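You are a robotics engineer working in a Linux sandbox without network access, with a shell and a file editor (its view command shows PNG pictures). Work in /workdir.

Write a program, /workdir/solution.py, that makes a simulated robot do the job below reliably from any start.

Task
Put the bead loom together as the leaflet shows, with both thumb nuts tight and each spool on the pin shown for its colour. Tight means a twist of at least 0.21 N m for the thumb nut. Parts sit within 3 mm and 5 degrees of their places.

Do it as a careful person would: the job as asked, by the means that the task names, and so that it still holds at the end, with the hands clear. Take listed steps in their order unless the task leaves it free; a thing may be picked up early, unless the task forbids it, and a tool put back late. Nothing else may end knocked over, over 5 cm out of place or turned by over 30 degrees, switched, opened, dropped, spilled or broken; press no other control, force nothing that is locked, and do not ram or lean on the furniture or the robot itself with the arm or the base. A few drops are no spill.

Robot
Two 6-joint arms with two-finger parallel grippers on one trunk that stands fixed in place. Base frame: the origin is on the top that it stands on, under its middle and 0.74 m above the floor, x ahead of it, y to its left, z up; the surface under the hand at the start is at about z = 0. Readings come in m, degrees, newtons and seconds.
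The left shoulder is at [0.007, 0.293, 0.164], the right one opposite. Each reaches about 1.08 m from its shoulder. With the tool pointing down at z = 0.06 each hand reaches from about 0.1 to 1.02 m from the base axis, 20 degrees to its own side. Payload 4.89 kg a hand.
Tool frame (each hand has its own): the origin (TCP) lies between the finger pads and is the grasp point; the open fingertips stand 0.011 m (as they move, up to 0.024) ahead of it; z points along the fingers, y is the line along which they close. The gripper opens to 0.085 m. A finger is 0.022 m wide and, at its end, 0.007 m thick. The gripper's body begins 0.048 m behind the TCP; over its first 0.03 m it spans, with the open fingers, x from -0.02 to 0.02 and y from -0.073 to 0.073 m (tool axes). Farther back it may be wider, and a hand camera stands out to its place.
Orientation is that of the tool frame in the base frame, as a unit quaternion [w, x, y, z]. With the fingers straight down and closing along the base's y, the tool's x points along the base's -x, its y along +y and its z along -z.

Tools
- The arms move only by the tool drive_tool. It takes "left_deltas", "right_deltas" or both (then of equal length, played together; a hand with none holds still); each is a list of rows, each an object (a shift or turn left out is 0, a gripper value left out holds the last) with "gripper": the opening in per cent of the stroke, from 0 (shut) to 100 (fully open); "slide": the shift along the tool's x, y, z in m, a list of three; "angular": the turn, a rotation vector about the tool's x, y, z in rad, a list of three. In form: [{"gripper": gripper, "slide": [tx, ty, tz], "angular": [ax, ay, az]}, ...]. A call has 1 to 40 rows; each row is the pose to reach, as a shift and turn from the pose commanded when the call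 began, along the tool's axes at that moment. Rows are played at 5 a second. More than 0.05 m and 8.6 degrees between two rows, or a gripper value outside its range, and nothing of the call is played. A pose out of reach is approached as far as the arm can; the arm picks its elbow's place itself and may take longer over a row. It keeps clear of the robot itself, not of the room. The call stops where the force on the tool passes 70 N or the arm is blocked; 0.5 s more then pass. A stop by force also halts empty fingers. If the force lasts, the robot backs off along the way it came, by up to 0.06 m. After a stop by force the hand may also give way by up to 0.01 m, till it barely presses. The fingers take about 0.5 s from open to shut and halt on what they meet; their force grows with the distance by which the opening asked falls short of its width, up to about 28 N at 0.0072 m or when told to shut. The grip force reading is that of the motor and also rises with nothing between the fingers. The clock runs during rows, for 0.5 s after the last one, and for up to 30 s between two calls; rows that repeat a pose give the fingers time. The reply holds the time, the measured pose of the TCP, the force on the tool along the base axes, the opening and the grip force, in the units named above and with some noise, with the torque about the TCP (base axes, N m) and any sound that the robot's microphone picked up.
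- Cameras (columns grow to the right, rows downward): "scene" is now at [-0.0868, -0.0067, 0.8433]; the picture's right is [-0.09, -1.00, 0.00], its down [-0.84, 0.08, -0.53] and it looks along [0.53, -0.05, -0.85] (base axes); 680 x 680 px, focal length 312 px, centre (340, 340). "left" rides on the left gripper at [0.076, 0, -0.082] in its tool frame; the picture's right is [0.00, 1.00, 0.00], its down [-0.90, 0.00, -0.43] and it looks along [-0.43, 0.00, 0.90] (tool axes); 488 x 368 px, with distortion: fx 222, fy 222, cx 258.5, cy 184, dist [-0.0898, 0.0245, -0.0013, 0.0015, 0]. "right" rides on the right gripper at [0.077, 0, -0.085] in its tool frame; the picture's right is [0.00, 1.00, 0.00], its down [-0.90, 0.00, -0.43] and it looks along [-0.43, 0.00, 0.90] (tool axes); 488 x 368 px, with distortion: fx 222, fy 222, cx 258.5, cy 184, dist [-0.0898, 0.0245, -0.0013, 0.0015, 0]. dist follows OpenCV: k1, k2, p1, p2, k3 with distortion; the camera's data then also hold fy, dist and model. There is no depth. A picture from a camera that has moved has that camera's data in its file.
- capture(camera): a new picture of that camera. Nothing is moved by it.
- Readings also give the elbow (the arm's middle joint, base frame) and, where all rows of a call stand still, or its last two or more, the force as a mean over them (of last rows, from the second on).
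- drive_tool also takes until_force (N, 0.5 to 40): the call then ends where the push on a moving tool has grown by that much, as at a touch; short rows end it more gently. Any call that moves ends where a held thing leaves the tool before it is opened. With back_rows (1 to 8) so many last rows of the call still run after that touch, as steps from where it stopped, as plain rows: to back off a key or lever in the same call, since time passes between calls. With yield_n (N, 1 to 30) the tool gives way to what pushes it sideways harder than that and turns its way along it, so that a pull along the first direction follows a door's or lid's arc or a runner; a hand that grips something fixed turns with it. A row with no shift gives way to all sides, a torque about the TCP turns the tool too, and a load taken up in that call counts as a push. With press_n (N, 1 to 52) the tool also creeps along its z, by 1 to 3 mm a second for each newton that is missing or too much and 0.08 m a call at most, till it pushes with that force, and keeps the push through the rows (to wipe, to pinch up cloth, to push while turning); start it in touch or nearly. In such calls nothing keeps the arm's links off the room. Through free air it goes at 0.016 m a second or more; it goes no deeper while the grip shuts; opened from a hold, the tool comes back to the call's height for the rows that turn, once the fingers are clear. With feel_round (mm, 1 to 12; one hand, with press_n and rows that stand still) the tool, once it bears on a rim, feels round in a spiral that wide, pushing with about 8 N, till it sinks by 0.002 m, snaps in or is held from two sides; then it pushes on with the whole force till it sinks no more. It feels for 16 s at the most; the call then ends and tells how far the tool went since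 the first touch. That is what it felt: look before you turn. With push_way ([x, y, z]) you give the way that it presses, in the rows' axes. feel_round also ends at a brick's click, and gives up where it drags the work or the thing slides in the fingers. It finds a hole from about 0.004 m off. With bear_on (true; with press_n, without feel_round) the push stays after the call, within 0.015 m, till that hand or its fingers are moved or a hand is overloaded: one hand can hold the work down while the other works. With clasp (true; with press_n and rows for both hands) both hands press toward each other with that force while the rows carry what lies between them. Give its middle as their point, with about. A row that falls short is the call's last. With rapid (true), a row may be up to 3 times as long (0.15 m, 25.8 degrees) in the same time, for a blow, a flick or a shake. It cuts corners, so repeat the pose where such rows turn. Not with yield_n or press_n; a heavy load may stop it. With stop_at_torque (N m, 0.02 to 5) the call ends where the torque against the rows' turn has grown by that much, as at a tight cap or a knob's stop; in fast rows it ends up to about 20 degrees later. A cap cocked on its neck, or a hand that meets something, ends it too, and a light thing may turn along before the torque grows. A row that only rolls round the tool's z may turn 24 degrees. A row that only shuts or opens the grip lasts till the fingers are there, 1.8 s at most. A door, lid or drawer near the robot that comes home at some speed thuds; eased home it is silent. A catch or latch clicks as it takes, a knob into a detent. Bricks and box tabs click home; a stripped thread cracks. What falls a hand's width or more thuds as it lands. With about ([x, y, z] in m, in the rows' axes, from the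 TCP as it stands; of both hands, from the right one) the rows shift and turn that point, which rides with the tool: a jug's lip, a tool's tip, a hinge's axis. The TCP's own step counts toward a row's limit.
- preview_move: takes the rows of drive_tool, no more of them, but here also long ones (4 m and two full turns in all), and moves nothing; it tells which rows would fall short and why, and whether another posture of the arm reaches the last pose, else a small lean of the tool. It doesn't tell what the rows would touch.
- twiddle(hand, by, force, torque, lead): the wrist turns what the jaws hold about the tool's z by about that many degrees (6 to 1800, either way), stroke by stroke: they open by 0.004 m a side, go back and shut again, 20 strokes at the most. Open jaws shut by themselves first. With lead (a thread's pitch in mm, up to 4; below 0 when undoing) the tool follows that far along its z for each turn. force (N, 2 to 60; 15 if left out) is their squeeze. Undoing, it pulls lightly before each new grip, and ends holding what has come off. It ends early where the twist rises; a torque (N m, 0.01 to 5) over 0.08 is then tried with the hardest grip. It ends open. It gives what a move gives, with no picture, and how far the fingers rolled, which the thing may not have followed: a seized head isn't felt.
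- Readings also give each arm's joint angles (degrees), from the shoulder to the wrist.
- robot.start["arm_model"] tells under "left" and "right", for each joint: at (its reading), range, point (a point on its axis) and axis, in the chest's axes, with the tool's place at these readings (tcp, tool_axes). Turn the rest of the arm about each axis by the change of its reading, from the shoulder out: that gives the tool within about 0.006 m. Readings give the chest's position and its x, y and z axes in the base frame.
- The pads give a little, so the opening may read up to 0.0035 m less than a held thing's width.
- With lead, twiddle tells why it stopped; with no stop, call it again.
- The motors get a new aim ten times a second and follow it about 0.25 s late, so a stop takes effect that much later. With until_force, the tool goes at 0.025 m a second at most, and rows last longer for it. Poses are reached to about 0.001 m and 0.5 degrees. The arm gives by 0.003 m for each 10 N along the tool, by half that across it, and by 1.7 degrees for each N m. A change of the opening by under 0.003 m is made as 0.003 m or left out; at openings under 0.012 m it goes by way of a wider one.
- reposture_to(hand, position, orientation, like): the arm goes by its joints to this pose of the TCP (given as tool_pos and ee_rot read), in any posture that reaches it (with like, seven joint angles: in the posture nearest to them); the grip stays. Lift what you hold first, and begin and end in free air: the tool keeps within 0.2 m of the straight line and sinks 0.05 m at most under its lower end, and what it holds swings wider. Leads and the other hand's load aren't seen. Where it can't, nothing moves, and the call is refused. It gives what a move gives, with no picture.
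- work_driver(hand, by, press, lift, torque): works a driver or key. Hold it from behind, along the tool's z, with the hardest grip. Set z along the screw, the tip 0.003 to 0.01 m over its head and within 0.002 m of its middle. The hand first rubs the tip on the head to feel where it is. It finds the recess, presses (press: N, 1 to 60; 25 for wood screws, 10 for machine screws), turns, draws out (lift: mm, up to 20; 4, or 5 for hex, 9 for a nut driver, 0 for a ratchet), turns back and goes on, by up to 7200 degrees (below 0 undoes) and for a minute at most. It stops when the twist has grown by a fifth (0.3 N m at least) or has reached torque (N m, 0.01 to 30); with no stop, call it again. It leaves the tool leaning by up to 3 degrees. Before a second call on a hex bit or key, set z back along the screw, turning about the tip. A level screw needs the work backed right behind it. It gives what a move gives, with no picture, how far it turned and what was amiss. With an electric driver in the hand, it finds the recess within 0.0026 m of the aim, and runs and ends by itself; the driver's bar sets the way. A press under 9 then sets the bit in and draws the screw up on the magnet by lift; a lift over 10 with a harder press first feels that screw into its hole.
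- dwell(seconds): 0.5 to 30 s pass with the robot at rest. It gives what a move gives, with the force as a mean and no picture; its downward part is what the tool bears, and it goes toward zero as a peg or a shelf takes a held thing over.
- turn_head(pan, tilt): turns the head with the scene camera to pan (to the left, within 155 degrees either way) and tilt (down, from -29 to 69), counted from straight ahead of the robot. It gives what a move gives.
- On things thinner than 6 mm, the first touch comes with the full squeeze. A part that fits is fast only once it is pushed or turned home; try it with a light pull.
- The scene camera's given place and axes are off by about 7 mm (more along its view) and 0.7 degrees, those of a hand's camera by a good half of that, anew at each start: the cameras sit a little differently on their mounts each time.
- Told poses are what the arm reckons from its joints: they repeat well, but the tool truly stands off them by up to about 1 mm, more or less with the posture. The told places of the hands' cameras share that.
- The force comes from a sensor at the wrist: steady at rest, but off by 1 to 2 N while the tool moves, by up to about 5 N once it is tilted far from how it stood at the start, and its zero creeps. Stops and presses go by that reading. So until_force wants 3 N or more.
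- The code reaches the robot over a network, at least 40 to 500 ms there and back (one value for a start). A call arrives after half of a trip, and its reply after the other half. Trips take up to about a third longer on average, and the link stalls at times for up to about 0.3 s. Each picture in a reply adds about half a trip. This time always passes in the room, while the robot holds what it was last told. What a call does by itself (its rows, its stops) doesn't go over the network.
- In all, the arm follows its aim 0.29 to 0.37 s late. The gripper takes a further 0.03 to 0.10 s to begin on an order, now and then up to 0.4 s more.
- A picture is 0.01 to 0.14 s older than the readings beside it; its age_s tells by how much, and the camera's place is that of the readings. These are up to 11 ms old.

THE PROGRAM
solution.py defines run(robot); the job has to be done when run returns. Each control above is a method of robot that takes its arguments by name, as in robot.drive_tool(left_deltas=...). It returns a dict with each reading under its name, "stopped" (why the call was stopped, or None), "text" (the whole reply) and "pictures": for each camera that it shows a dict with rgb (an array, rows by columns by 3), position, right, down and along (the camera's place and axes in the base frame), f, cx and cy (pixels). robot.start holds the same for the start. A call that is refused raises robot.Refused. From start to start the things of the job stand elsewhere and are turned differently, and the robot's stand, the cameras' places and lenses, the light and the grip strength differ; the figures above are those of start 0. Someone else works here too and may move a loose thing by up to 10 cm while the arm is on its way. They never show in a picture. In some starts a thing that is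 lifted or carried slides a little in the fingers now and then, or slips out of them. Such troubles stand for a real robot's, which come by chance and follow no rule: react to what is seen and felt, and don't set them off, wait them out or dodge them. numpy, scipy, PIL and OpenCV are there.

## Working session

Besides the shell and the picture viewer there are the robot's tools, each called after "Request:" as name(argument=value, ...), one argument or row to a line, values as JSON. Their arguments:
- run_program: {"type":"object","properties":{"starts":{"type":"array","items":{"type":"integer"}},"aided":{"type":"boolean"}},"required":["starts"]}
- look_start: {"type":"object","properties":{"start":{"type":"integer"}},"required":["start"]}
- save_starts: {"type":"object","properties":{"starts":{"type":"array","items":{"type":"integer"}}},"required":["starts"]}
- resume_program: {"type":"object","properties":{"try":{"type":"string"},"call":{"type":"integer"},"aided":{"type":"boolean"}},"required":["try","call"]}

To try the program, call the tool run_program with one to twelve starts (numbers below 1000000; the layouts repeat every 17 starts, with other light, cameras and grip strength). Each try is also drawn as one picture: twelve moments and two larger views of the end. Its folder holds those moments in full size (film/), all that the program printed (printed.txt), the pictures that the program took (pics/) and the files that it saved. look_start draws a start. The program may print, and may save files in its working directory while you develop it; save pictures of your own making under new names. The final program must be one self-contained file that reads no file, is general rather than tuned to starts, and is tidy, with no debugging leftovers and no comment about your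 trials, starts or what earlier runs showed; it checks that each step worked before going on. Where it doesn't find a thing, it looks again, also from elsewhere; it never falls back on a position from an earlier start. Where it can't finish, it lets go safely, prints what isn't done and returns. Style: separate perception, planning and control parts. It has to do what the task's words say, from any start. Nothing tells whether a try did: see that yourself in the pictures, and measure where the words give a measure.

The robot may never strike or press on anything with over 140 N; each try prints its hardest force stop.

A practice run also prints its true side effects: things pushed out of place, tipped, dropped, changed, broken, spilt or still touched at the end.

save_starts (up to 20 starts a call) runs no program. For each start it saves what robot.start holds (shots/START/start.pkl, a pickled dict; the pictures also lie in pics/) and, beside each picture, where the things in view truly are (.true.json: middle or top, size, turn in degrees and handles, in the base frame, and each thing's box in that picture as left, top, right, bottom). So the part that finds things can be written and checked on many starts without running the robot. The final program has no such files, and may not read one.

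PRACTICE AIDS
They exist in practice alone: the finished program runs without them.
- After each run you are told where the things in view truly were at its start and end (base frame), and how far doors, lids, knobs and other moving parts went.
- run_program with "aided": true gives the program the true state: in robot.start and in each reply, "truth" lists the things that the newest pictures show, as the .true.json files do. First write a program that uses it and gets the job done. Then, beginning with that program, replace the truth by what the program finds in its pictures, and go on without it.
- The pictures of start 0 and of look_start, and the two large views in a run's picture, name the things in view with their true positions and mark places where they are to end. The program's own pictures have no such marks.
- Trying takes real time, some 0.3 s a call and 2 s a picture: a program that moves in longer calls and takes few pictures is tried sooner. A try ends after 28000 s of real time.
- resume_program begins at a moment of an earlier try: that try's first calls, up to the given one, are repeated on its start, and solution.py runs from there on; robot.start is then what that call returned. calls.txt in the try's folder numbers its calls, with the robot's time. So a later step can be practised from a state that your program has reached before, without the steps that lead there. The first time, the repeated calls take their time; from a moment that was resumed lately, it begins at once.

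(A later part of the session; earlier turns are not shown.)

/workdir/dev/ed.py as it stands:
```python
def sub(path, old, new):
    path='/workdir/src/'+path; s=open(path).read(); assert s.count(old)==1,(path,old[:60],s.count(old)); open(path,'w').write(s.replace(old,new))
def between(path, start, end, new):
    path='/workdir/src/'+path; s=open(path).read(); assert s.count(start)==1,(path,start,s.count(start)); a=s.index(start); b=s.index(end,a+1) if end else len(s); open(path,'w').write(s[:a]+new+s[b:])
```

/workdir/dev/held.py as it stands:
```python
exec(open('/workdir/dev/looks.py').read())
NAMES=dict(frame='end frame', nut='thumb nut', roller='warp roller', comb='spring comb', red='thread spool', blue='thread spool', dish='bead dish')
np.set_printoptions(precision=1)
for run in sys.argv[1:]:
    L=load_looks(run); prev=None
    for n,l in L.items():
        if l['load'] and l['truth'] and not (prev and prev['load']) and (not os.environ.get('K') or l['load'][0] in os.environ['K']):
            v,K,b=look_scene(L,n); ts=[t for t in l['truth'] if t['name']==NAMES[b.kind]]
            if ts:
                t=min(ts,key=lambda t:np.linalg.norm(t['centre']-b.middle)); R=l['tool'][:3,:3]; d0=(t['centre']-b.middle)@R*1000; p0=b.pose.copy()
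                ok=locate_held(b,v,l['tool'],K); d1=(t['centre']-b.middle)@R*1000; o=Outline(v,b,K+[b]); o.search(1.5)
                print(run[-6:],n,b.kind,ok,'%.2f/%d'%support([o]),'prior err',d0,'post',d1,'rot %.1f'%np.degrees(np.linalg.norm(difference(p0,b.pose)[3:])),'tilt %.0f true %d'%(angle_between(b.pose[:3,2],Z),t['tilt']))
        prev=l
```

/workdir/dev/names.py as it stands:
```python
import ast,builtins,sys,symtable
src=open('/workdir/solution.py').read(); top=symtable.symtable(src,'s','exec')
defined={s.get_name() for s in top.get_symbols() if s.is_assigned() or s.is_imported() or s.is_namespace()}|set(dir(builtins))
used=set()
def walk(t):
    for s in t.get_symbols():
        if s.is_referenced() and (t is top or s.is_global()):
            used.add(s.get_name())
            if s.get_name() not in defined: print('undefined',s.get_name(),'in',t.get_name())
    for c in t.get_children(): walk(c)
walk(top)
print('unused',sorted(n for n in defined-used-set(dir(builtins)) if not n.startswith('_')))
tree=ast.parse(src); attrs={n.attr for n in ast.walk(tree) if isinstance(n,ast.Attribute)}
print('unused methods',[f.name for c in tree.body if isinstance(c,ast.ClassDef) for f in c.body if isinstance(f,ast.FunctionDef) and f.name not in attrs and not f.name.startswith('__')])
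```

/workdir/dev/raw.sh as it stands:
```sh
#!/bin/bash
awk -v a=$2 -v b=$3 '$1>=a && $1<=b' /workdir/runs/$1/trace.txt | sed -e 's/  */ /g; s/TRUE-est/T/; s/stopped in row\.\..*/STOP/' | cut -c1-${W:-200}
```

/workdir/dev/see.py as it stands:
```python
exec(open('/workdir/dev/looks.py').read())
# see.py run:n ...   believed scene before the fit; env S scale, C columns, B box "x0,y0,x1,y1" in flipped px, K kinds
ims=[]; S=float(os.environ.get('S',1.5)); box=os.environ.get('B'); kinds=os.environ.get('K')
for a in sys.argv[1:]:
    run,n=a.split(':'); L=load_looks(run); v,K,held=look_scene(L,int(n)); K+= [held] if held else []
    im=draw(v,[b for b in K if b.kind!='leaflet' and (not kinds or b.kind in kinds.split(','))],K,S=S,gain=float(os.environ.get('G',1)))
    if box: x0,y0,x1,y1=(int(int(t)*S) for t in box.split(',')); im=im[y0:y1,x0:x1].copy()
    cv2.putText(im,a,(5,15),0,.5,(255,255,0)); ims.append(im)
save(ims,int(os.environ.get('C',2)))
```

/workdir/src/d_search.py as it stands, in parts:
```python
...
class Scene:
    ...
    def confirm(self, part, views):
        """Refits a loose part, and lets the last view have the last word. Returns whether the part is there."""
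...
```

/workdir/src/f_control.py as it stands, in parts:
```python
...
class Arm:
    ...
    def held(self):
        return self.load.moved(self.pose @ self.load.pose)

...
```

```bash
cd /workdir
S=2.5 C=4 B=150,70,310,270 G=1.6 K=nut,dish,blue python3 dev/see.py 014_start32:181 014_start32:98 014_start21:97 014_start24:180 014_start24:488 014_start24:560 014_start24:535 014_start24:97
```

```text
(no output)
```

View /tmp/a.png

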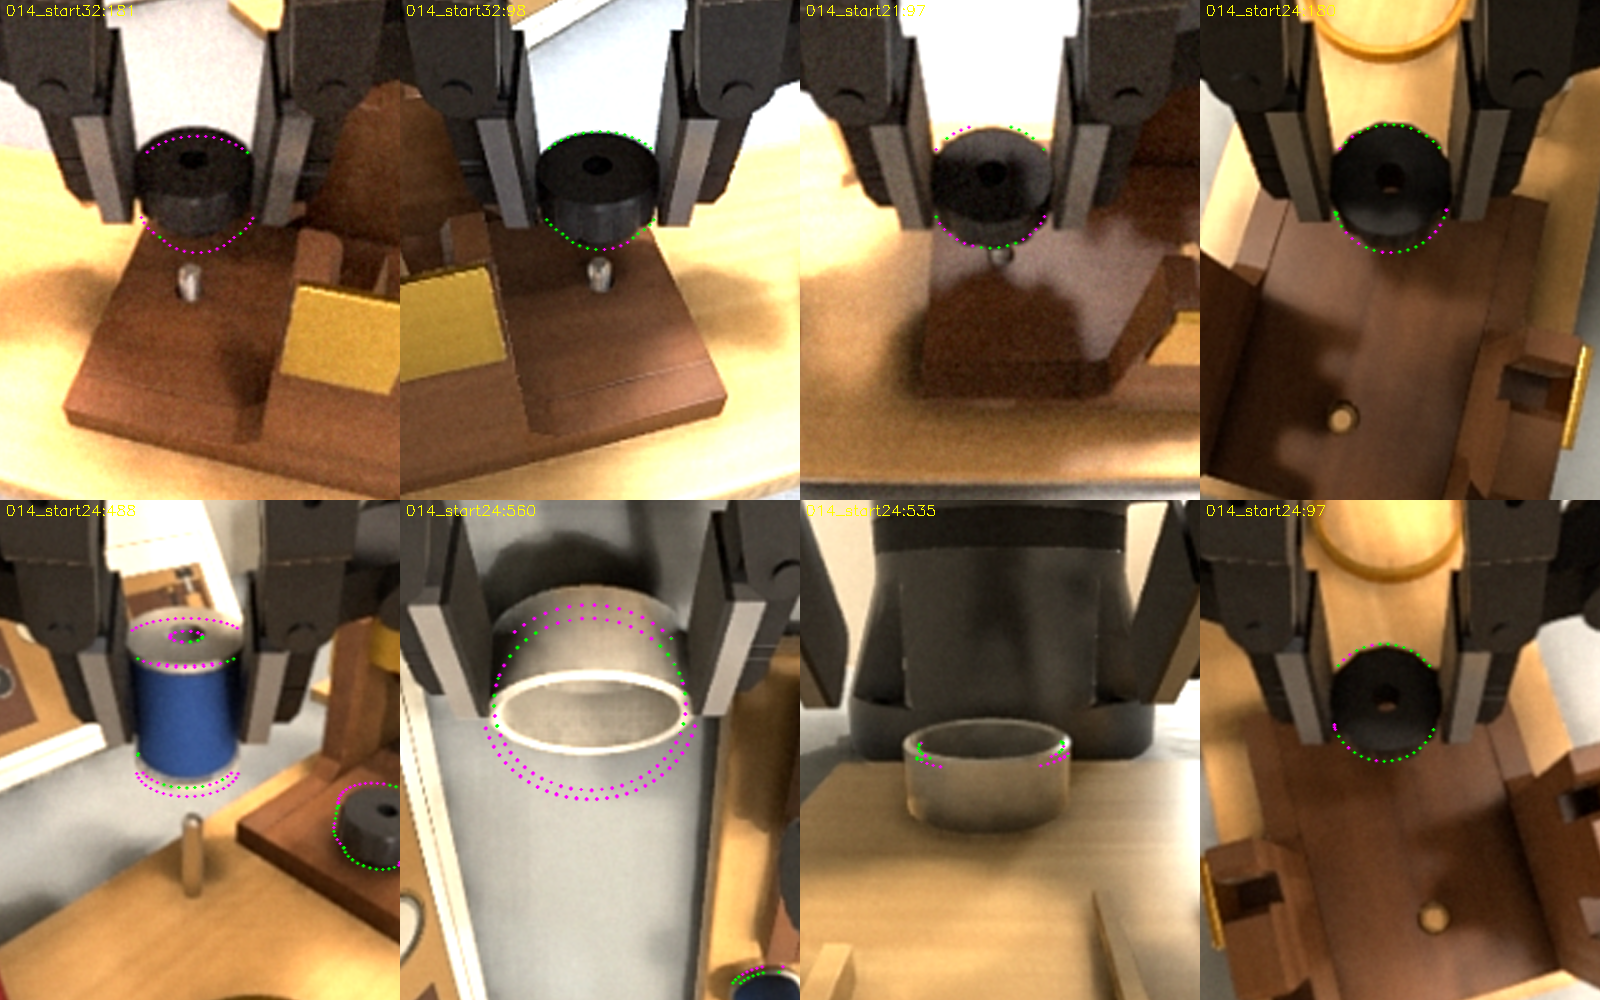

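```bash
cd /workdir; wc -l src/*.py dev/*; cat src/a_head.py src/b_shapes.py
```

```text
    96 src/a_head.py
   357 src/b_shapes.py
   233 src/c_vision.py
   421 src/d_search.py
   275 src/e_plan.py
   157 src/f_control.py
   366 src/g_job.py
     1 dev/all8.sh
    41 dev/base.py
     3 dev/build.sh
     0 dev/cal1.pkl
    13 dev/cal1.py
     1 dev/cal1r.pkl
    64 dev/data.py
     4 dev/ed.py
    23 dev/exp1.py
    54 dev/exp2.py
    20 dev/exp3.py
    23 dev/exp4.py
    44 dev/exp5.py
    19 dev/expcommon.py
   355 dev/gt.pkl
    13 dev/held.py
     2 dev/last.sh
    36 dev/lib.py
    22 dev/looks.py
    15 dev/meas1.py
    17 dev/meas2.py
    13 dev/meas3.py
     7 dev/mos.py
    14 dev/names.py
     2 dev/raw.sh
     9 dev/see.py
    12 dev/slides.py
    26 dev/t16.py
    28 dev/t8.py
     3 dev/tr.sh
   107 dev/trace.py
  2896 total
"""Puts the bead loom together with two arms, guided by the hand cameras and by touch.

The file has five parts: geometry, shapes of the parts, perception, planning, control; the job is at the end.
Lengths are in metres, angles in degrees, and poses are 4 x 4 matrices in the base frame.
"""
import contextlib
import functools
import itertools
from collections import namedtuple

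import cv2
import numpy as np
from scipy.linalg import block_diag
from scipy.spatial.transform import Rotation

MM = 0.001
X, Y, Z = np.eye(3)
SIDES = ("left", "right")


# ======================================================================================================
# Geometry
# ======================================================================================================

def unit(v):
    return v / np.maximum(np.linalg.norm(v, axis=-1, keepdims=True), 1e-12)


def shift(x=0.0, y=0.0, z=0.0):
    pose = np.eye(4)
    pose[:3, 3] = x, y, z
    return pose


def turn(axis, degrees):
    pose = np.eye(4)
    pose[:3, :3] = cv2.Rodrigues(np.radians(degrees) * np.asarray(axis, float))[0]
    return pose


def inverse(pose):
    out = np.eye(4)
    out[:3, :3] = pose[:3, :3].T
    out[:3, 3] = -pose[:3, :3].T @ pose[:3, 3]
    return out


def carry(pose, points):
    return np.asarray(points, float) @ pose[:3, :3].T + pose[:3, 3]


def nudged(pose, step):
    """The pose shifted by step[:3] and turned by the rotation vector step[3:], both in its own axes."""
    change = shift(*step[:3])
    change[:3, :3] = cv2.Rodrigues(np.asarray(step[3:], float))[0]
    return pose @ change


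def difference(start, end):
    """The step that nudges start into end."""
    change = inverse(start) @ end
    return np.r_[change[:3, 3], Rotation.from_matrix(change[:3, :3]).as_rotvec()]


def raised(pose, height):
    return shift(0, 0, height) @ pose


def withdrawn(pose, length):
    """The tool pose moved back along its fingers."""
    return pose @ shift(0, 0, -length)


def distance(a, b):
    return float(np.linalg.norm(a[:3, 3] - b[:3, 3]))


def angle_between(a, b):
    return float(np.degrees(np.arccos(np.clip(unit(a) @ unit(b), -1, 1))))


def heading(v):
    return float(np.degrees(np.arctan2(v[1], v[0])))


def wrap(degrees):
    return (degrees + 180.0) % 360.0 - 180.0


def flat_pose(x, y, z, yaw=0.0):
    return shift(x, y, z) @ turn(Z, yaw)


def hand_pose(point, yaw=0.0, pitch=0.0, roll=0.0):
    """Tool pose with the fingers down. At yaw 0 the camera is on the robot's side; pitch swings the tips away from it."""
    return shift(*point) @ turn(Z, yaw) @ turn(Y, 180.0 - pitch) @ turn(X, roll)


# ======================================================================================================
# Shapes of the parts, in millimetres, each in its own frame
# ======================================================================================================

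# Brightness, yellowness and redness of each material in even light, and how much they scatter.
LOOKS = {"table": ((2.55, 0.05, 0.05), (0.06, 0.035, 0.04)), "pine": ((2.59, 0.39, 0.33), (0.08, 0.09, 0.13)),
         "walnut": ((2.22, 0.40, 0.68), (0.16, 0.09, 0.09)), "brass": ((2.27, 1.05, 0.68), (0.13, 0.28, 0.13)),
         "black": ((2.15, 0.08, 0.14), (0.14, 0.07, 0.08)), "steel": ((2.42, 0.18, 0.22), (0.15, 0.13, 0.12)),
         "cream": ((2.76, 0.11, 0.09), (0.07, 0.07, 0.09)), "china": ((2.61, 0.13, 0.16), (0.13, 0.05, 0.06)),
         "red": ((2.12, 0.12, 1.55), (0.13, 0.12, 0.27)), "blue": ((2.14, -0.27, -0.22), (0.16, 0.16, 0.2)),
         "bore": ((2.20, 0.23, 0.24), (0.2, 0.08, 0.09)), "paper": ((2.72, 0.12, 0.12), (0.2, 0.1, 0.1)),
         "spring": ((2.40, 0.30, 0.30), (0.13, 0.14, 0.1)),
         "rim": ((2.70, 0.13, 0.14), (0.1, 0.06, 0.07)), "glaze": ((2.50, 0.28, 0.26), (0.15, 0.15, 0.14)),
         "robot": ((1.90, 0.07, 0.10), (0.3, 0.1, 0.1))}
GLOSSY_LOOKS = {**LOOKS, "walnut": ((2.47, 0.22, 0.46), (0.1, 0.06, 0.08)), "rim": ((2.35, 0.13, 0.14), (0.1, 0.06, 0.07))}
MATERIALS = list(LOOKS)
TINTS, GLOSSY_TINTS = (np.array([look[0] for look in looks.values()], np.float32) for looks in (LOOKS, GLOSSY_LOOKS))
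AXES = {"z": np.eye(3), "y": np.array([X, Z, Y]), "x": np.array([Y, Z, X])}


class Shape:
    """A union of convex solids, with points on its edges and on its round sides."""

    def __init__(self, spacing=2.5):
        self.spacing = spacing
        self.planes, self.materials, self.corners = [], [], []
        self.edge_points, self.edge_tangents = np.zeros((0, 3)), np.zeros((0, 3))
        self.round_sides = np.zeros((0, 7))

    def _solid(self, outline, low, high, axis, material):
        outline = np.asarray(outline, float)
        along = np.roll(outline, -1, 0) - outline
        normals = unit(along[:, ::-1] * (1, -1))
        normals *= np.sign(np.sum(normals * (outline - outline.mean(0)), 1))[:, None]
        planes = np.r_[np.c_[normals, 0 * normals[:, 0], np.sum(normals * outline, 1)], [[0, 0, -1, -low], [0, 0, 1, high]]]
        self.planes.append(np.c_[planes[:, :3] @ AXES[axis], planes[:, 3] * MM])
        self.materials.append(MATERIALS.index(material))
        corners = np.array([[u, v, w] for w in (low, high) for u, v in outline]) @ AXES[axis]
        self.corners.append(corners * MM)
        return corners

    def _edge(self, points, tangents):
        self.edge_points = np.r_[self.edge_points, points * MM]
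        self.edge_tangents = np.r_[self.edge_tangents, np.broadcast_to(unit(tangents), points.shape)]

    def _stations(self, length):
        count = max(1, round(length / self.spacing))
        return (np.arange(count)[:, None] + 0.5) / count

    def prism(self, outline, low, high, material, axis="z", edges=True):
        corners = self._solid(outline, low, high, axis, material)
        n = len(outline)
        for i in range(n if edges else 0):
            for a, b in ((i, (i + 1) % n), (n + i, n + (i + 1) % n), (i, n + i)):
                along = corners[b] - corners[a]
                self._edge(corners[a] + self._stations(np.linalg.norm(along)) * along, along)
        return self

    def box(self, xs, ys, zs, material, edges=True):
        outline = [(xs[0], ys[0]), (xs[1], ys[0]), (xs[1], ys[1]), (xs[0], ys[1])]
        return self.prism(outline, min(zs), max(zs), material, edges=edges)

    def _rims(self, centre, radius, low, high, axis):
        angles = 2 * np.pi * self._stations(max(2 * np.pi * radius, 12 * self.spacing))[:, 0]
        for level in (low, high):
            points = np.c_[centre[0] + radius * np.cos(angles), centre[1] + radius * np.sin(angles), level + 0 * angles]
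            self._edge(points @ AXES[axis], np.c_[-np.sin(angles), np.cos(angles), 0 * angles] @ AXES[axis])
        for station in self._stations(high - low)[:, 0]:
            middle = np.array([*centre, low + station * (high - low)]) @ AXES[axis]
            self.round_sides = np.r_[self.round_sides, [np.r_[middle * MM, AXES[axis][2], radius * MM]]]

    def cylinder(self, centre, radius, low, high, material, axis="z", edges=True):
        count = 8 if radius < 6 else 20
        angles = 2 * np.pi * np.arange(count) / count
        self._solid(np.c_[np.cos(angles), np.sin(angles)] * radius + centre, low, high, axis, material)
        if edges:
            self._rims(centre, radius, low, high, axis)
        return self

    def tube(self, centre, inner, outer, low, high, material, edges=True):
        angles = 2 * np.pi * np.arange(21) / 20
        ways = np.c_[np.cos(angles), np.sin(angles)]
        for a, b in zip(ways, ways[1:]):
            self._solid(np.array([inner * a, outer * a, outer * b, inner * b]) + centre, low, high, "z", material)
        for radius in (outer, inner) if edges else ():
            self._rims(centre, radius, low, high, "z")
        return self

    def skin(self):
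        return np.concatenate([self.edge_points, *self.corners])

    def bounds(self):
        return np.array([self.skin.min(0), self.skin.max(0)])

    def faces(self):
        """The planes of all solids, each with those of its bounding box, and where each solid's planes begin."""
        groups = [np.r_[planes, np.c_[np.eye(3), corners.max(0)], -np.c_[np.eye(3), corners.min(0)]]
                  for planes, corners in zip(self.planes, self.corners)]
        return np.concatenate(groups), np.cumsum([0] + [len(group) for group in groups[:-1]])

    def gap(self, points, limit, radii=0.0):
        """How far, at least, points or balls stay from the shape; limit if they are farther."""
        radii = np.broadcast_to(radii, len(points))
        near = np.max(np.maximum(self.bounds[0] - points, points - self.bounds[1]), 1) - radii < limit
        if not near.any():
            return limit
        planes, firsts = self.faces
        outside = np.maximum.reduceat(planes[:, :3] @ points[near].T - planes[:, 3:], firsts)
        return min(limit, float(np.min(outside - radii[near])))


BED_TOP, BOARD_TOP, PLATE_TOP, CHEEK_TOP = 18, 9, 10, 70.4
STUD_X, STUD_TOP, THREAD, DOWEL_X, DOWEL_TOP, FRAME_X = 85, 37, 6, 140, 28, 115
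PIN_X, PIN_Y, PIN_TOP, RING_Y, RING_TOP = 38, 36, 48, -24.5, 24
ROLLER_SLOT_X, ROLLER_SLOT_FLOOR, COMB_SLOT_X, COMB_SLOT_FLOOR = 32, 46, 7, 54


def bed_shape():
    shape = Shape(4).box((-171.8, 171.8), (-59.8, 59.8), (0.7, BED_TOP), "pine")
    for end in (-1, 1):
        shape.cylinder((end * STUD_X, 0), 3, BED_TOP, STUD_TOP - 1.5, "steel", edges=False)
        shape.cylinder((end * DOWEL_X, 0), 3.75, BED_TOP, DOWEL_TOP, "pine", edges=False)
        shape.cylinder((end * PIN_X, PIN_Y), 2.5, BED_TOP, PIN_TOP - 1, "steel", edges=False)
    return shape.tube((0, RING_Y), 25, 28, BED_TOP, RING_TOP, "brass", edges=False)


def board_shape():
    return Shape(5).box((-120, 120), (-110, 110), (0, BOARD_TOP), "pine")


def frame_shape():
    """The cheeks are at the +x end."""
    shape = Shape().box((-50, 50), (-42, 42), (0.8, PLATE_TOP), "walnut")
    for side in (-1, 1):
        low, high = sorted((32 * side, 42 * side))
        for outline in ([(-9, 10), (-2, 10), (-2, 17)], [(-2, 10), (50, 10), (50, 46.5), (-2, 46.5)],
                        [(-2, 46.5), (27.3, 46.5), (27.3, 54.5), (-2, 54.5)],
                        [(-2, 54.5), (3.7, 54.5), (3.7, 68.4), (2.5, CHEEK_TOP), (-2, CHEEK_TOP)],
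                        [(10.3, 54.5), (27.3, 54.5), (27.3, 68.4), (26, CHEEK_TOP), (12, CHEEK_TOP), (10.3, 68.4)],
                        [(36.8, 46.5), (50, 46.5), (50, 66.3), (46, CHEEK_TOP), (38, CHEEK_TOP), (36.8, 68.4)]):
            shape.prism(outline, low, high, "walnut", "y")
        shape.box((-2, 16.5), (42 * side, 44 * side), (47, CHEEK_TOP), "brass")
    return shape


def nut_shape():
    return Shape(2).cylinder((0, 0), 13.6, 6, 16, "black").cylinder((0, 0), 9.8, 0, 6, "black")


def roller_shape():
    """The axle runs along y through the origin."""
    shape = Shape(2).cylinder((0, 0), 11, -30.5, 30.5, "pine", "y")
    for low, high in ((-47, -30.5), (30.5, 47)):
        shape.cylinder((0, 0), 4, low, high, "steel", "y")
    for low, high in ((-57, -47), (47, 57)):
        shape.cylinder((0, 0), 11.5, low, high, "black", "y")
    return shape


def comb_shape():
    shape = Shape(2).box((-2.5, 2.5), (-41.5, 41.5), (0, 26), "brass")
    return shape.cylinder((0, 28.5), 2.9, -36, 36, "spring", "y")


def spool_shape(colour):
    """The bore runs along z through the origin."""
    shape = Shape(2).cylinder((0, 0), 12.9, -16, 16, colour)
    for end in (-1, 1):
        shape.cylinder((0, 0), 13.8, *sorted((16 * end, 18 * end)), "cream")
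        shape.cylinder((0, 0), 3.8, *sorted((18 * end, 18.05 * end)), "bore")
    return shape


def dish_shape():
    shape = Shape().tube((0, 0), 21.2, 23.9, 19.6, 20, "rim").cylinder((0, 0), 23.9, 0, 0.4, "rim")
    shape.tube((0, 0), 21.3, 22.5, 0.4, 19.6, "china", edges=False).tube((0, 0), 22.5, 23.8, 0.4, 19.6, "glaze", edges=False)
    return shape.cylinder((0, 0), 21.5, 0.4, 3, "china", edges=False)


def leaflet_shape():
    """The origin is the middle of the front foot; the printed face looks towards -x and leans back by 30 degrees."""
    return Shape(8).prism([(0, 6.5), (4, 0), (193, 0), (149.5, 265)], -210, 210, "paper", "y")


def tip_reach(opening):
    """How far the fingertips stand ahead of the tool's origin."""
    sine = (opening / 2 - 0.0057) / 0.0575
    return 0.011 + 0.0575 * (np.sqrt(1 - sine ** 2) - 0.765)


@functools.lru_cache(maxsize=None)
def hand_shape(opening):
    """The gripper and its camera in the tool frame, for an opening in whole millimetres."""
    half, tip = opening / 2, tip_reach(opening * MM) / MM
    swing = (42.6 - half) / 42.6
    shape = Shape(4)
    for side in (-1, 1):
        for width, outline in (
                (11, [(half, tip), (half + 7, tip), (half + 7, tip - 38), (half, tip - 38)]),
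                (8, [(half + 7, tip - 4), (half + 12, tip - 7), (half + 27, tip - 45), (half + 7, tip - 45)]),
                (19.5, [(half + 1, tip - 41), (half + 13, tip - 40), (half + 16, tip - 48), (20, -85), (6, -80)]),
                (13.5, [(half + 10, tip - 44), (half + 29, tip - 45), (half + 33, tip - 50),
                        (73 - 7 * swing, -88 + 14 * swing), (28, -92)])):
            shape.prism([(side * y, z) for y, z in outline], -width, width, "robot", "x")
    shape.spacing = 8
    shape.cylinder((0, 0), 40, -200, -66, "robot").box((-55, -35), (-15, 15), (-130, -90), "robot")
    return shape.box((35, 102), (-16, 16), (-125, -92), "robot")


def shoulder_shape():
    """An arm's base; its shoulder stands out along +y."""
    return Shape(50).cylinder((0, 0), 78, 0, 230, "robot").cylinder((0, 164), 68, 0, 210, "robot", "y")


SHAPES = {"bed": bed_shape(), "board": board_shape(), "frame": frame_shape(), "nut": nut_shape(),
          "roller": roller_shape(), "comb": comb_shape(), "red": spool_shape("red"), "blue": spool_shape("blue"),
          "dish": dish_shape(), "leaflet": leaflet_shape(), "shoulder": shoulder_shape(),
          "ring": Shape().tube((0, RING_Y), 25, 28, BED_TOP, RING_TOP, "brass"),
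          "rails": Shape(4).box((-7, 7), (-24, 24), (0, 8), "pine")}


class Body:
    """A shape at a pose."""

    def __init__(self, kind, pose, shape=None):
        self.kind, self.pose, self.shape = kind, pose, shape or SHAPES[kind]

    @property
    def middle(self):
        return carry(self.pose, self.shape.bounds.mean(0))

    @property
    def radius(self):
        return np.linalg.norm(self.shape.bounds[1] - self.shape.bounds[0]) / 2

    @property
    def bottom(self):
        return carry(self.pose, self.shape.skin)[:, 2].min()

    def moved(self, pose):
        return Body(self.kind, pose, self.shape)

    def gap(self, other, limit):
        """How far, at least, two bodies stay apart; limit if they are farther."""
        if np.linalg.norm(self.middle - other.middle) > self.radius + other.radius + limit:
            return limit
        relative = inverse(self.pose) @ other.pose
        limit = self.shape.gap(carry(relative, other.shape.skin), limit)
        return other.shape.gap(carry(inverse(relative), self.shape.skin), limit)


def joined(bodies):
    """Several bodies as one, in the frame of the first."""
    shape = Shape()
    for body in bodies:
        pose, own = inverse(bodies[0].pose) @ body.pose, body.shape
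        turned, sides = pose[:3, :3].T, own.round_sides
        shape.planes += [np.c_[p[:, :3] @ turned, p[:, 3] + p[:, :3] @ turned @ pose[:3, 3]] for p in own.planes]
        shape.materials += own.materials
        shape.corners += [carry(pose, corners) for corners in own.corners]
        shape.edge_points = np.r_[shape.edge_points, carry(pose, own.edge_points)]
        shape.edge_tangents = np.r_[shape.edge_tangents, own.edge_tangents @ turned]
        shape.round_sides = np.r_[shape.round_sides, np.c_[carry(pose, sides[:, :3]), sides[:, 3:6] @ turned, sides[:, 6]]]
    return Body(bodies[0].kind, bodies[0].pose, shape)


def hand_at(pose, opening):
    return Body("hand", pose, hand_shape(round(opening / MM)))


def spins(axis, step):
    return [turn(axis, angle) for angle in range(0, 360, step)]


def rest(up, yaw_span, doubt):
    """A way to lie: the turn that brings a direction of the part upward, the yaws that differ, and how unusual it is."""
    return Rest(turn(unit(np.cross(up, Z) + 1e-9 * X), angle_between(np.array(up, float), Z)), yaw_span, doubt)


Rest = namedtuple("Rest", "turn yaw_span doubt")
SPOOL_RESTS = [rest(Z, 0, 0), rest(X, 180, 0.05)]
RESTS = {"frame": [rest(Z, 360, 0)] + [rest(up, 360, 0.1) for up in (X, Y, -Y, -Z)],
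         "nut": [rest(Z, 0, 0), rest(-Z, 0, 0.05)] + [rest((1, 0, up), 360, 0.1) for up in (1.5, 0.5, 0, -0.5)],
         "roller": [rest(Z, 360, 0)], "comb": [rest(Z, 180, 0), rest(X, 360, 0.1)],
         "red": SPOOL_RESTS, "blue": SPOOL_RESTS, "dish": [rest(Z, 0, 0), rest(-Z, 0, 0.1), rest(X, 360, 0.1)]}
SPOOL_SYMMETRIES = [spin @ flip for spin in spins(Z, 15) for flip in spins(X, 180)]
SYMMETRIES = {"frame": spins(Z, 360), "comb": spins(Z, 180), "nut": spins(Z, 15), "dish": spins(Z, 15),
              "roller": [spin @ flip for spin in spins(Y, 15) for flip in spins(Z, 180)],
              "red": SPOOL_SYMMETRIES, "blue": SPOOL_SYMMETRIES}


def misalignment(body, pose):
    """By what angle a part misses a pose, leaving aside the turns under which it looks the same."""
    axes = {"frame": [X, Z], "comb": [X, Z], "roller": [Y]}.get(body.kind, [Z])
    changes = inverse(body.pose) @ pose @ np.array(SYMMETRIES[body.kind])
    cosine = np.min([axis @ changes[:, :3, :3] @ axis for axis in axes], 0).max()
    return float(np.degrees(np.arccos(min(cosine, 1))))


# ======================================================================================================
# The loom as the leaflet shows it
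# ======================================================================================================

class Seat:
    """The place of one part, on the part in another seat or on the table.

    Depth is how far the part goes in when it is set down, and thread how far it is screwed down after that.
    A part that comes to rest no more than the slack short of its depth has found the way in.
    """

    def __init__(self, name, kind, host, place, depth=0, thread=0):
        self.name, self.kind, self.host, self.place = name, kind, host, place
        self.depth, self.thread = depth * MM, thread * MM
        self.slack = np.clip(self.depth / 2, 0.002, 0.008) if host else 0.012
        self.part, self.tight, self.tries = None, False, 0

    @property
    def done(self):
        return self.part is not None and (self.tight or not self.thread)

    @property
    def pose(self):
        """Where the part is when it has been set down, or once it is tight."""
        pose = self.host.part.pose @ self.place if self.host else self.place
        return raised(pose, 0 if self.tight else self.thread)

    def offset(self, part):
        return part.middle - part.moved(self.pose).middle

    def holds(self, part):
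        off = self.offset(part)
        return np.hypot(*off[:2]) < 0.006 and abs(off[2]) < 0.003 + self.thread and misalignment(part, self.pose) < 4.5


def leaflet_steps(bed, spool_order):
    """The seats, grouped by the leaflet's steps."""
    def at(x, y, z, yaw=0):
        return flat_pose(x * MM, y * MM, z * MM, yaw)

    base = Seat("bed", "bed", None, bed.pose)
    base.part = bed
    frames = [Seat(f"{name} end frame", "frame", base, at(end * FRAME_X, 0, BED_TOP, 90 - 90 * end), STUD_TOP - BED_TOP)
              for end, name in ((-1, "left"), (1, "right"))]
    ends = list(zip(SIDES, frames))
    nuts = [Seat(f"{name} thumb nut", "nut", frame, at(STUD_X - FRAME_X, 0, PLATE_TOP), 3, THREAD) for name, frame in ends]
    rollers = [Seat(f"{name} roller", "roller", frame, at(ROLLER_SLOT_X, 0, ROLLER_SLOT_FLOOR + 4), CHEEK_TOP - ROLLER_SLOT_FLOOR)
               for name, frame in ends]
    combs = [Seat(f"{name} comb", "comb", frame, at(COMB_SLOT_X, 0, COMB_SLOT_FLOOR), CHEEK_TOP - COMB_SLOT_FLOOR)
             for name, frame in ends]
    spools = [Seat(f"{colour} spool", colour, base, at(end * PIN_X, PIN_Y, BED_TOP + 18), PIN_TOP - BED_TOP)
              for colour, end in zip(spool_order, (-1, 1))]
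    return [frames, nuts, rollers, combs, spools, [Seat("bead dish", "dish", base, at(0, RING_Y, BED_TOP), RING_TOP - BED_TOP)]]
```

```bash
cd /workdir; cat src/c_vision.py
```

```text
# ======================================================================================================
# Perception: cameras, and fitting shapes to the edges in their pictures
# ======================================================================================================

FAR, BLOWN_OUT = 50.0, 240
TO_TINT = np.array([[0.17, 0, 1.6], [0.17, 1, -1.6], [0.17, -1, 0]], np.float32)


class Mount:
    """How a camera truly sits, as a correction to its told pose."""

    def __init__(self):
        self.correction = np.eye(4)


class View:
    """One picture and the camera that took it."""

    def __init__(self, picture, mount, blockers=()):
        self.image = np.asarray(picture["rgb"], np.float32)
        self.told = shift(*picture["position"])
        u, _, vt = np.linalg.svd(np.array([picture["right"], picture["down"], picture["along"]], float).T)
        self.told[:3, :3] = u @ vt
        self.focal = np.array([picture["f"], picture.get("fy", picture["f"])], float)
        self.centre = np.array([picture["cx"], picture["cy"]], float) - 0.5
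        self.lens = np.array(picture.get("dist", np.zeros(5)), float)
        self.mount, self.blockers = mount, list(blockers)

    @property
    def pose(self):
        return self.told @ self.mount.correction

    def pixels_of(self, seen):
        """Pixels of points that are given in the camera's own axes."""
        depth = np.maximum(seen[..., 2], 1e-3)
        x, y = seen[..., 0] / depth, seen[..., 1] / depth
        k1, k2, p1, p2, k3 = self.lens
        r2 = np.minimum(x * x + y * y, 9.0)
        gain = 1 + r2 * (k1 + r2 * (k2 + r2 * k3))
        bent = np.stack([x * gain + 2 * p1 * x * y + p2 * (r2 + 2 * x * x),
                         y * gain + p1 * (r2 + 2 * y * y) + 2 * p2 * x * y], -1)
        return bent * self.focal + self.centre

    def project(self, points):
        return self.pixels_of(carry(inverse(self.pose), points))

    def rays(self, pixels):
        matrix = np.array([[self.focal[0], 0, self.centre[0]], [0, self.focal[1], self.centre[1]], [0, 0, 1]])
        plain = cv2.undistortPoints(np.asarray(pixels, float).reshape(-1, 1, 2), matrix, self.lens)[:, 0]
        return unit(np.c_[plain, np.ones(len(plain))]) @ self.pose[:3, :3].T

    def contains(self, pixels, margin=3):
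        height, width = self.image.shape[:2]
        return np.all((pixels >= margin) & (pixels < np.array([width, height]) - margin - 1), -1)


def sample(image, pixels):
    """The image's values at a two-dimensional array of pixels."""
    pixels = pixels.astype(np.float32)
    return cv2.remap(image, pixels[..., 0], pixels[..., 1], cv2.INTER_LINEAR, borderMode=cv2.BORDER_REPLICATE)


def logarithm(rgb):
    return np.log(np.maximum(np.asarray(rgb, np.float32), 0) + 12)


def tint(rgb):
    """Brightness, yellowness and redness; the last two hardly change in a shadow."""
    return logarithm(rgb) @ TO_TINT


def cast(origin, rays, bodies):
    """Where rays first meet a body or the table: range, material and index of the body (-1 for the table)."""
    reach = np.where(rays[:, 2] < -1e-3, -origin[2] / np.minimum(rays[:, 2], -1e-3), FAR)
    material, owner = np.zeros(len(rays), int), np.full(len(rays), -1)
    for index, body in enumerate(bodies):
        start, ways = carry(inverse(body.pose), origin), rays @ body.pose[:3, :3]
        middle = body.shape.bounds.mean(0)
        near = np.flatnonzero(np.sum((middle - start) ** 2) - (ways @ (middle - start)) ** 2 < body.radius ** 2)
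        if not len(near):
            continue
        planes = np.concatenate(body.shape.planes)
        firsts = np.cumsum([0] + [len(p) for p in body.shape.planes[:-1]])
        slope = (planes[:, :3] @ ways[near].T).astype(np.float32)
        slope[np.abs(slope) < 1e-7] = 1e-7
        crossing = (planes[:, 3] - planes[:, :3] @ start).astype(np.float32)[:, None] / slope
        enter = np.maximum.reduceat(np.where(slope < 0, crossing, -FAR), firsts)
        leave = np.minimum.reduceat(np.where(slope > 0, crossing, FAR), firsts)
        enter[(enter > leave) | (enter < 0)] = FAR
        solid, hit = enter.argmin(0), enter.min(0)
        closer = hit < reach[near]
        near = near[closer]
        reach[near], material[near], owner[near] = hit[closer], np.array(body.shape.materials)[solid[closer]], index
    return reach, material, owner


class Outline:
    """The points of a body at which a view should show a change of material, and the edges found near them."""

    def __init__(self, view, body, others):
        self.view, self.body = view, body
        eye = view.pose[:3, 3]
        points, tangents = self._candidates(carry(inverse(body.pose), eye))
        world = carry(body.pose, points)
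        pixels = view.project(world)
        along = view.project(world + 0.5 * MM * tangents @ body.pose[:3, :3].T) - pixels
        span = np.linalg.norm(world - eye, axis=1)
        keep = view.contains(pixels, 5) & (np.linalg.norm(along, axis=1) > 0.15 * MM * view.focal[0] / span)
        bodies = [body] + [b for b in others if b is not body] + view.blockers
        if keep.any():
            keep[keep] = cast(eye, unit(world[keep] - eye), bodies)[0] > span[keep] - 1.0 * MM
        self.points, self.normals = points[keep], unit(along[keep][:, ::-1] * (1, -1))
        self.sides = np.zeros((0, 2), int)
        if keep.any():
            self._choose(pixels[keep], bodies)
        self.found, self.quality = np.zeros((len(self.points), 2)), np.zeros(len(self.points))

    def _candidates(self, eye):
        shape = self.body.shape
        middles, axes, radii = shape.round_sides[:, :3], shape.round_sides[:, 3:6], shape.round_sides[:, 6:]
        toward = eye - middles
        toward -= axes * np.sum(toward * axes, 1, keepdims=True)
        cosine = np.minimum(radii / np.maximum(np.linalg.norm(toward, axis=1, keepdims=True), 1e-9), 1)
        ahead, aside = radii * cosine * unit(toward), radii * np.sqrt(1 - cosine ** 2) * np.cross(axes, unit(toward))
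        return (np.r_[shape.edge_points, middles + ahead + aside, middles + ahead - aside],
                np.r_[shape.edge_tangents, axes, axes])

    def _choose(self, pixels, bodies):
        offsets = np.array([-2.2, -0.7, 0.7, 2.2])
        rays = self.view.rays(pixels[:, None] + offsets[:, None] * self.normals[:, None])
        _, material, owner = (a.reshape(-1, 4) for a in cast(self.view.pose[:3, 3], rays, bodies))
        robot, glaze, rim = (np.any(material == MATERIALS.index(name), 1) for name in ("robot", "glaze", "rim"))
        keep = ((material[:, 0] == material[:, 1]) & (material[:, 2] == material[:, 3]) & (material[:, 1] != material[:, 2])
                & np.any(owner[:, 1:3] == 0, 1) & ~robot & (rim | ~glaze))
        self.points, self.normals, self.sides = self.points[keep], self.normals[keep], material[keep, 1:3]

    def _likeness(self, profile, tints):
        """From 0 to 1, how much the change at each step of the profiles is like that between the two materials."""
        contrast = tints[self.sides[:, 1]] - tints[self.sides[:, 0]]
        expected, size = (contrast @ np.linalg.inv(TO_TINT))[:, None], np.linalg.norm(contrast, axis=1)[:, None]
        seen = logarithm(profile[:, 6:]) - logarithm(profile[:, :-6])
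        change = np.where(profile[:, 6:] > BLOWN_OUT, np.maximum(seen, expected), seen)
        change = np.where(profile[:, :-6] > BLOWN_OUT, np.minimum(change, expected), change) @ TO_TINT
        agreement = np.einsum("nsc,nc->ns", change, contrast) / size
        strength = np.minimum(agreement / (0.35 * size + 0.05), np.linalg.norm(seen, axis=2) / 0.15)
        return np.clip(agreement / np.maximum(np.linalg.norm(change, axis=2), 1e-6), 0, 1) ** 2 * np.clip(strength, 0, 1)

    def search(self, reach):
        """Finds, within reach pixels of each point, the edge that best has the expected contrast."""
        if not len(self.points):
            return
        pixels = self.view.project(carry(self.body.pose, self.points))
        steps = np.arange(-2 * np.ceil(reach) - 4, 2 * np.ceil(reach) + 5) / 2
        line = pixels[:, None] + steps[:, None] * self.normals[:, None]
        sideways = (self.normals[:, ::-1] * (1, -1))[:, None]
        profile = sum(sample(self.view.image, line + k * sideways) for k in (-1, 0, 1)) / 3
        slope = np.linalg.norm(profile[:, 4:] + profile[:, 3:-1] - profile[:, 1:-3] - profile[:, :-4], axis=2)[:, 1:-1]
        quality = np.maximum(self._likeness(profile, TINTS), self._likeness(profile, GLOSSY_TINTS))[:, 1:-1]
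        before, at, after = slope[:, :-2], slope[:, 1:-1], slope[:, 2:]
        steps = steps[4:-4]
        quality *= (at >= before) & (at > after)
        best = np.argmax(quality * np.sqrt(at) * np.exp(-(steps / reach) ** 2), 1)
        pick = np.arange(len(best)), best
        fraction = (before[pick] - after[pick]) / np.minimum(2 * (before[pick] - 2 * at[pick] + after[pick]), -1e-6)
        self.found = pixels + (steps[best] + 0.5 * np.clip(fraction, -0.5, 0.5))[:, None] * self.normals
        self.quality = quality[pick]

    def misses(self):
        return np.sum((self.view.project(carry(self.body.pose, self.points)) - self.found) * self.normals, 1)

    def slopes(self):
        """How the misses change with a nudge of the body and with a nudge of the camera."""
        to_camera = inverse(self.view.pose) @ self.body.pose
        seen = carry(to_camera, self.points)
        here = self.view.pixels_of(seen)
        pull = np.stack([np.sum((self.view.pixels_of(seen + 1e-5 * e) - here) * self.normals, 1) for e in np.eye(3)], 1) / 1e-5
        own = pull @ to_camera[:3, :3]
        return np.c_[own, np.cross(self.points, own)], -np.c_[pull, np.cross(seen, pull)]


def spread(mm, degrees):
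    """How far a pose may be off, along and about three axes."""
    return np.r_[np.broadcast_to(mm, 3) * MM, np.radians(np.broadcast_to(degrees, 3))]


def loosened(body, widths, pivot=None):
    """A body with the weight of its present pose in a fit; widths is a spread in the axes of pivot, else of the base."""
    relative = inverse(shift(*body.middle) if pivot is None else pivot) @ body.pose
    rotation = relative[:3, :3]
    change = np.block([[rotation, np.cross(relative[:3, 3], rotation.T).T], [np.zeros((3, 3)), rotation]]) / widths[:, None]
    return body, change.T @ change


def fit(views, loose, others=(), mounts=(), reaches=(6, 4, 2.5, 1.5, 1.5)):
    """Moves loosened bodies and camera mounts till the bodies' outlines lie on the pictures' edges.

    Returns the outlines of the last round.
    """
    unknowns = [(body, "pose", body.pose, weight) for body, weight in loose]
    unknowns += [(mount, "correction", np.eye(4), np.diag(spread((4, 4, 8), 0.6) ** -2)) for mount in mounts]
    slot = {id(u[0]): np.arange(6 * i, 6 * i + 6) for i, u in enumerate(unknowns)}
    stiffness = block_diag(*(u[3] for u in unknowns))
    scene = [body for body, _ in loose] + [b for b in others if id(b) not in slot]
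    outlines = []
    for number, reach in enumerate(reaches):
        if number % 2 == 0:
            outlines = [o for o in (Outline(v, b, scene) for v in views for b, _ in loose) if len(o.points)]
        for outline in outlines:
            outline.search(reach)
        for _ in range(4):
            normal = stiffness.copy()
            gradient = stiffness @ np.concatenate([difference(prior, getattr(thing, name)) for thing, name, prior, _ in unknowns])
            for outline in outlines:
                misses, (slopes, by_camera) = outline.misses(), outline.slopes()
                weights = outline.quality / (1 + (misses / (0.4 * reach)) ** 2) ** 2
                columns = slot[id(outline.body)]
                if id(outline.view.mount) in slot:
                    slopes, columns = np.c_[slopes, by_camera], np.r_[columns, slot[id(outline.view.mount)]]
                normal[np.ix_(columns, columns)] += slopes.T @ (weights[:, None] * slopes)
                gradient[columns] += slopes.T @ (weights * misses)
            step = -np.linalg.solve(normal, gradient)
            for thing, name, _, _ in unknowns:
                setattr(thing, name, nudged(getattr(thing, name), step[slot[id(thing)]]))
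    return outlines


def support(outlines):
    """The share of the outline that lies on edges of the right contrast, and how many points were in sight."""
    scores = [np.minimum(1, 1.6 * o.quality) * (np.abs(o.misses()) < 1.3) for o in outlines]
    count = sum(map(len, scores))
    return (float(np.concatenate(scores).mean()) if count else 0.0), count
```

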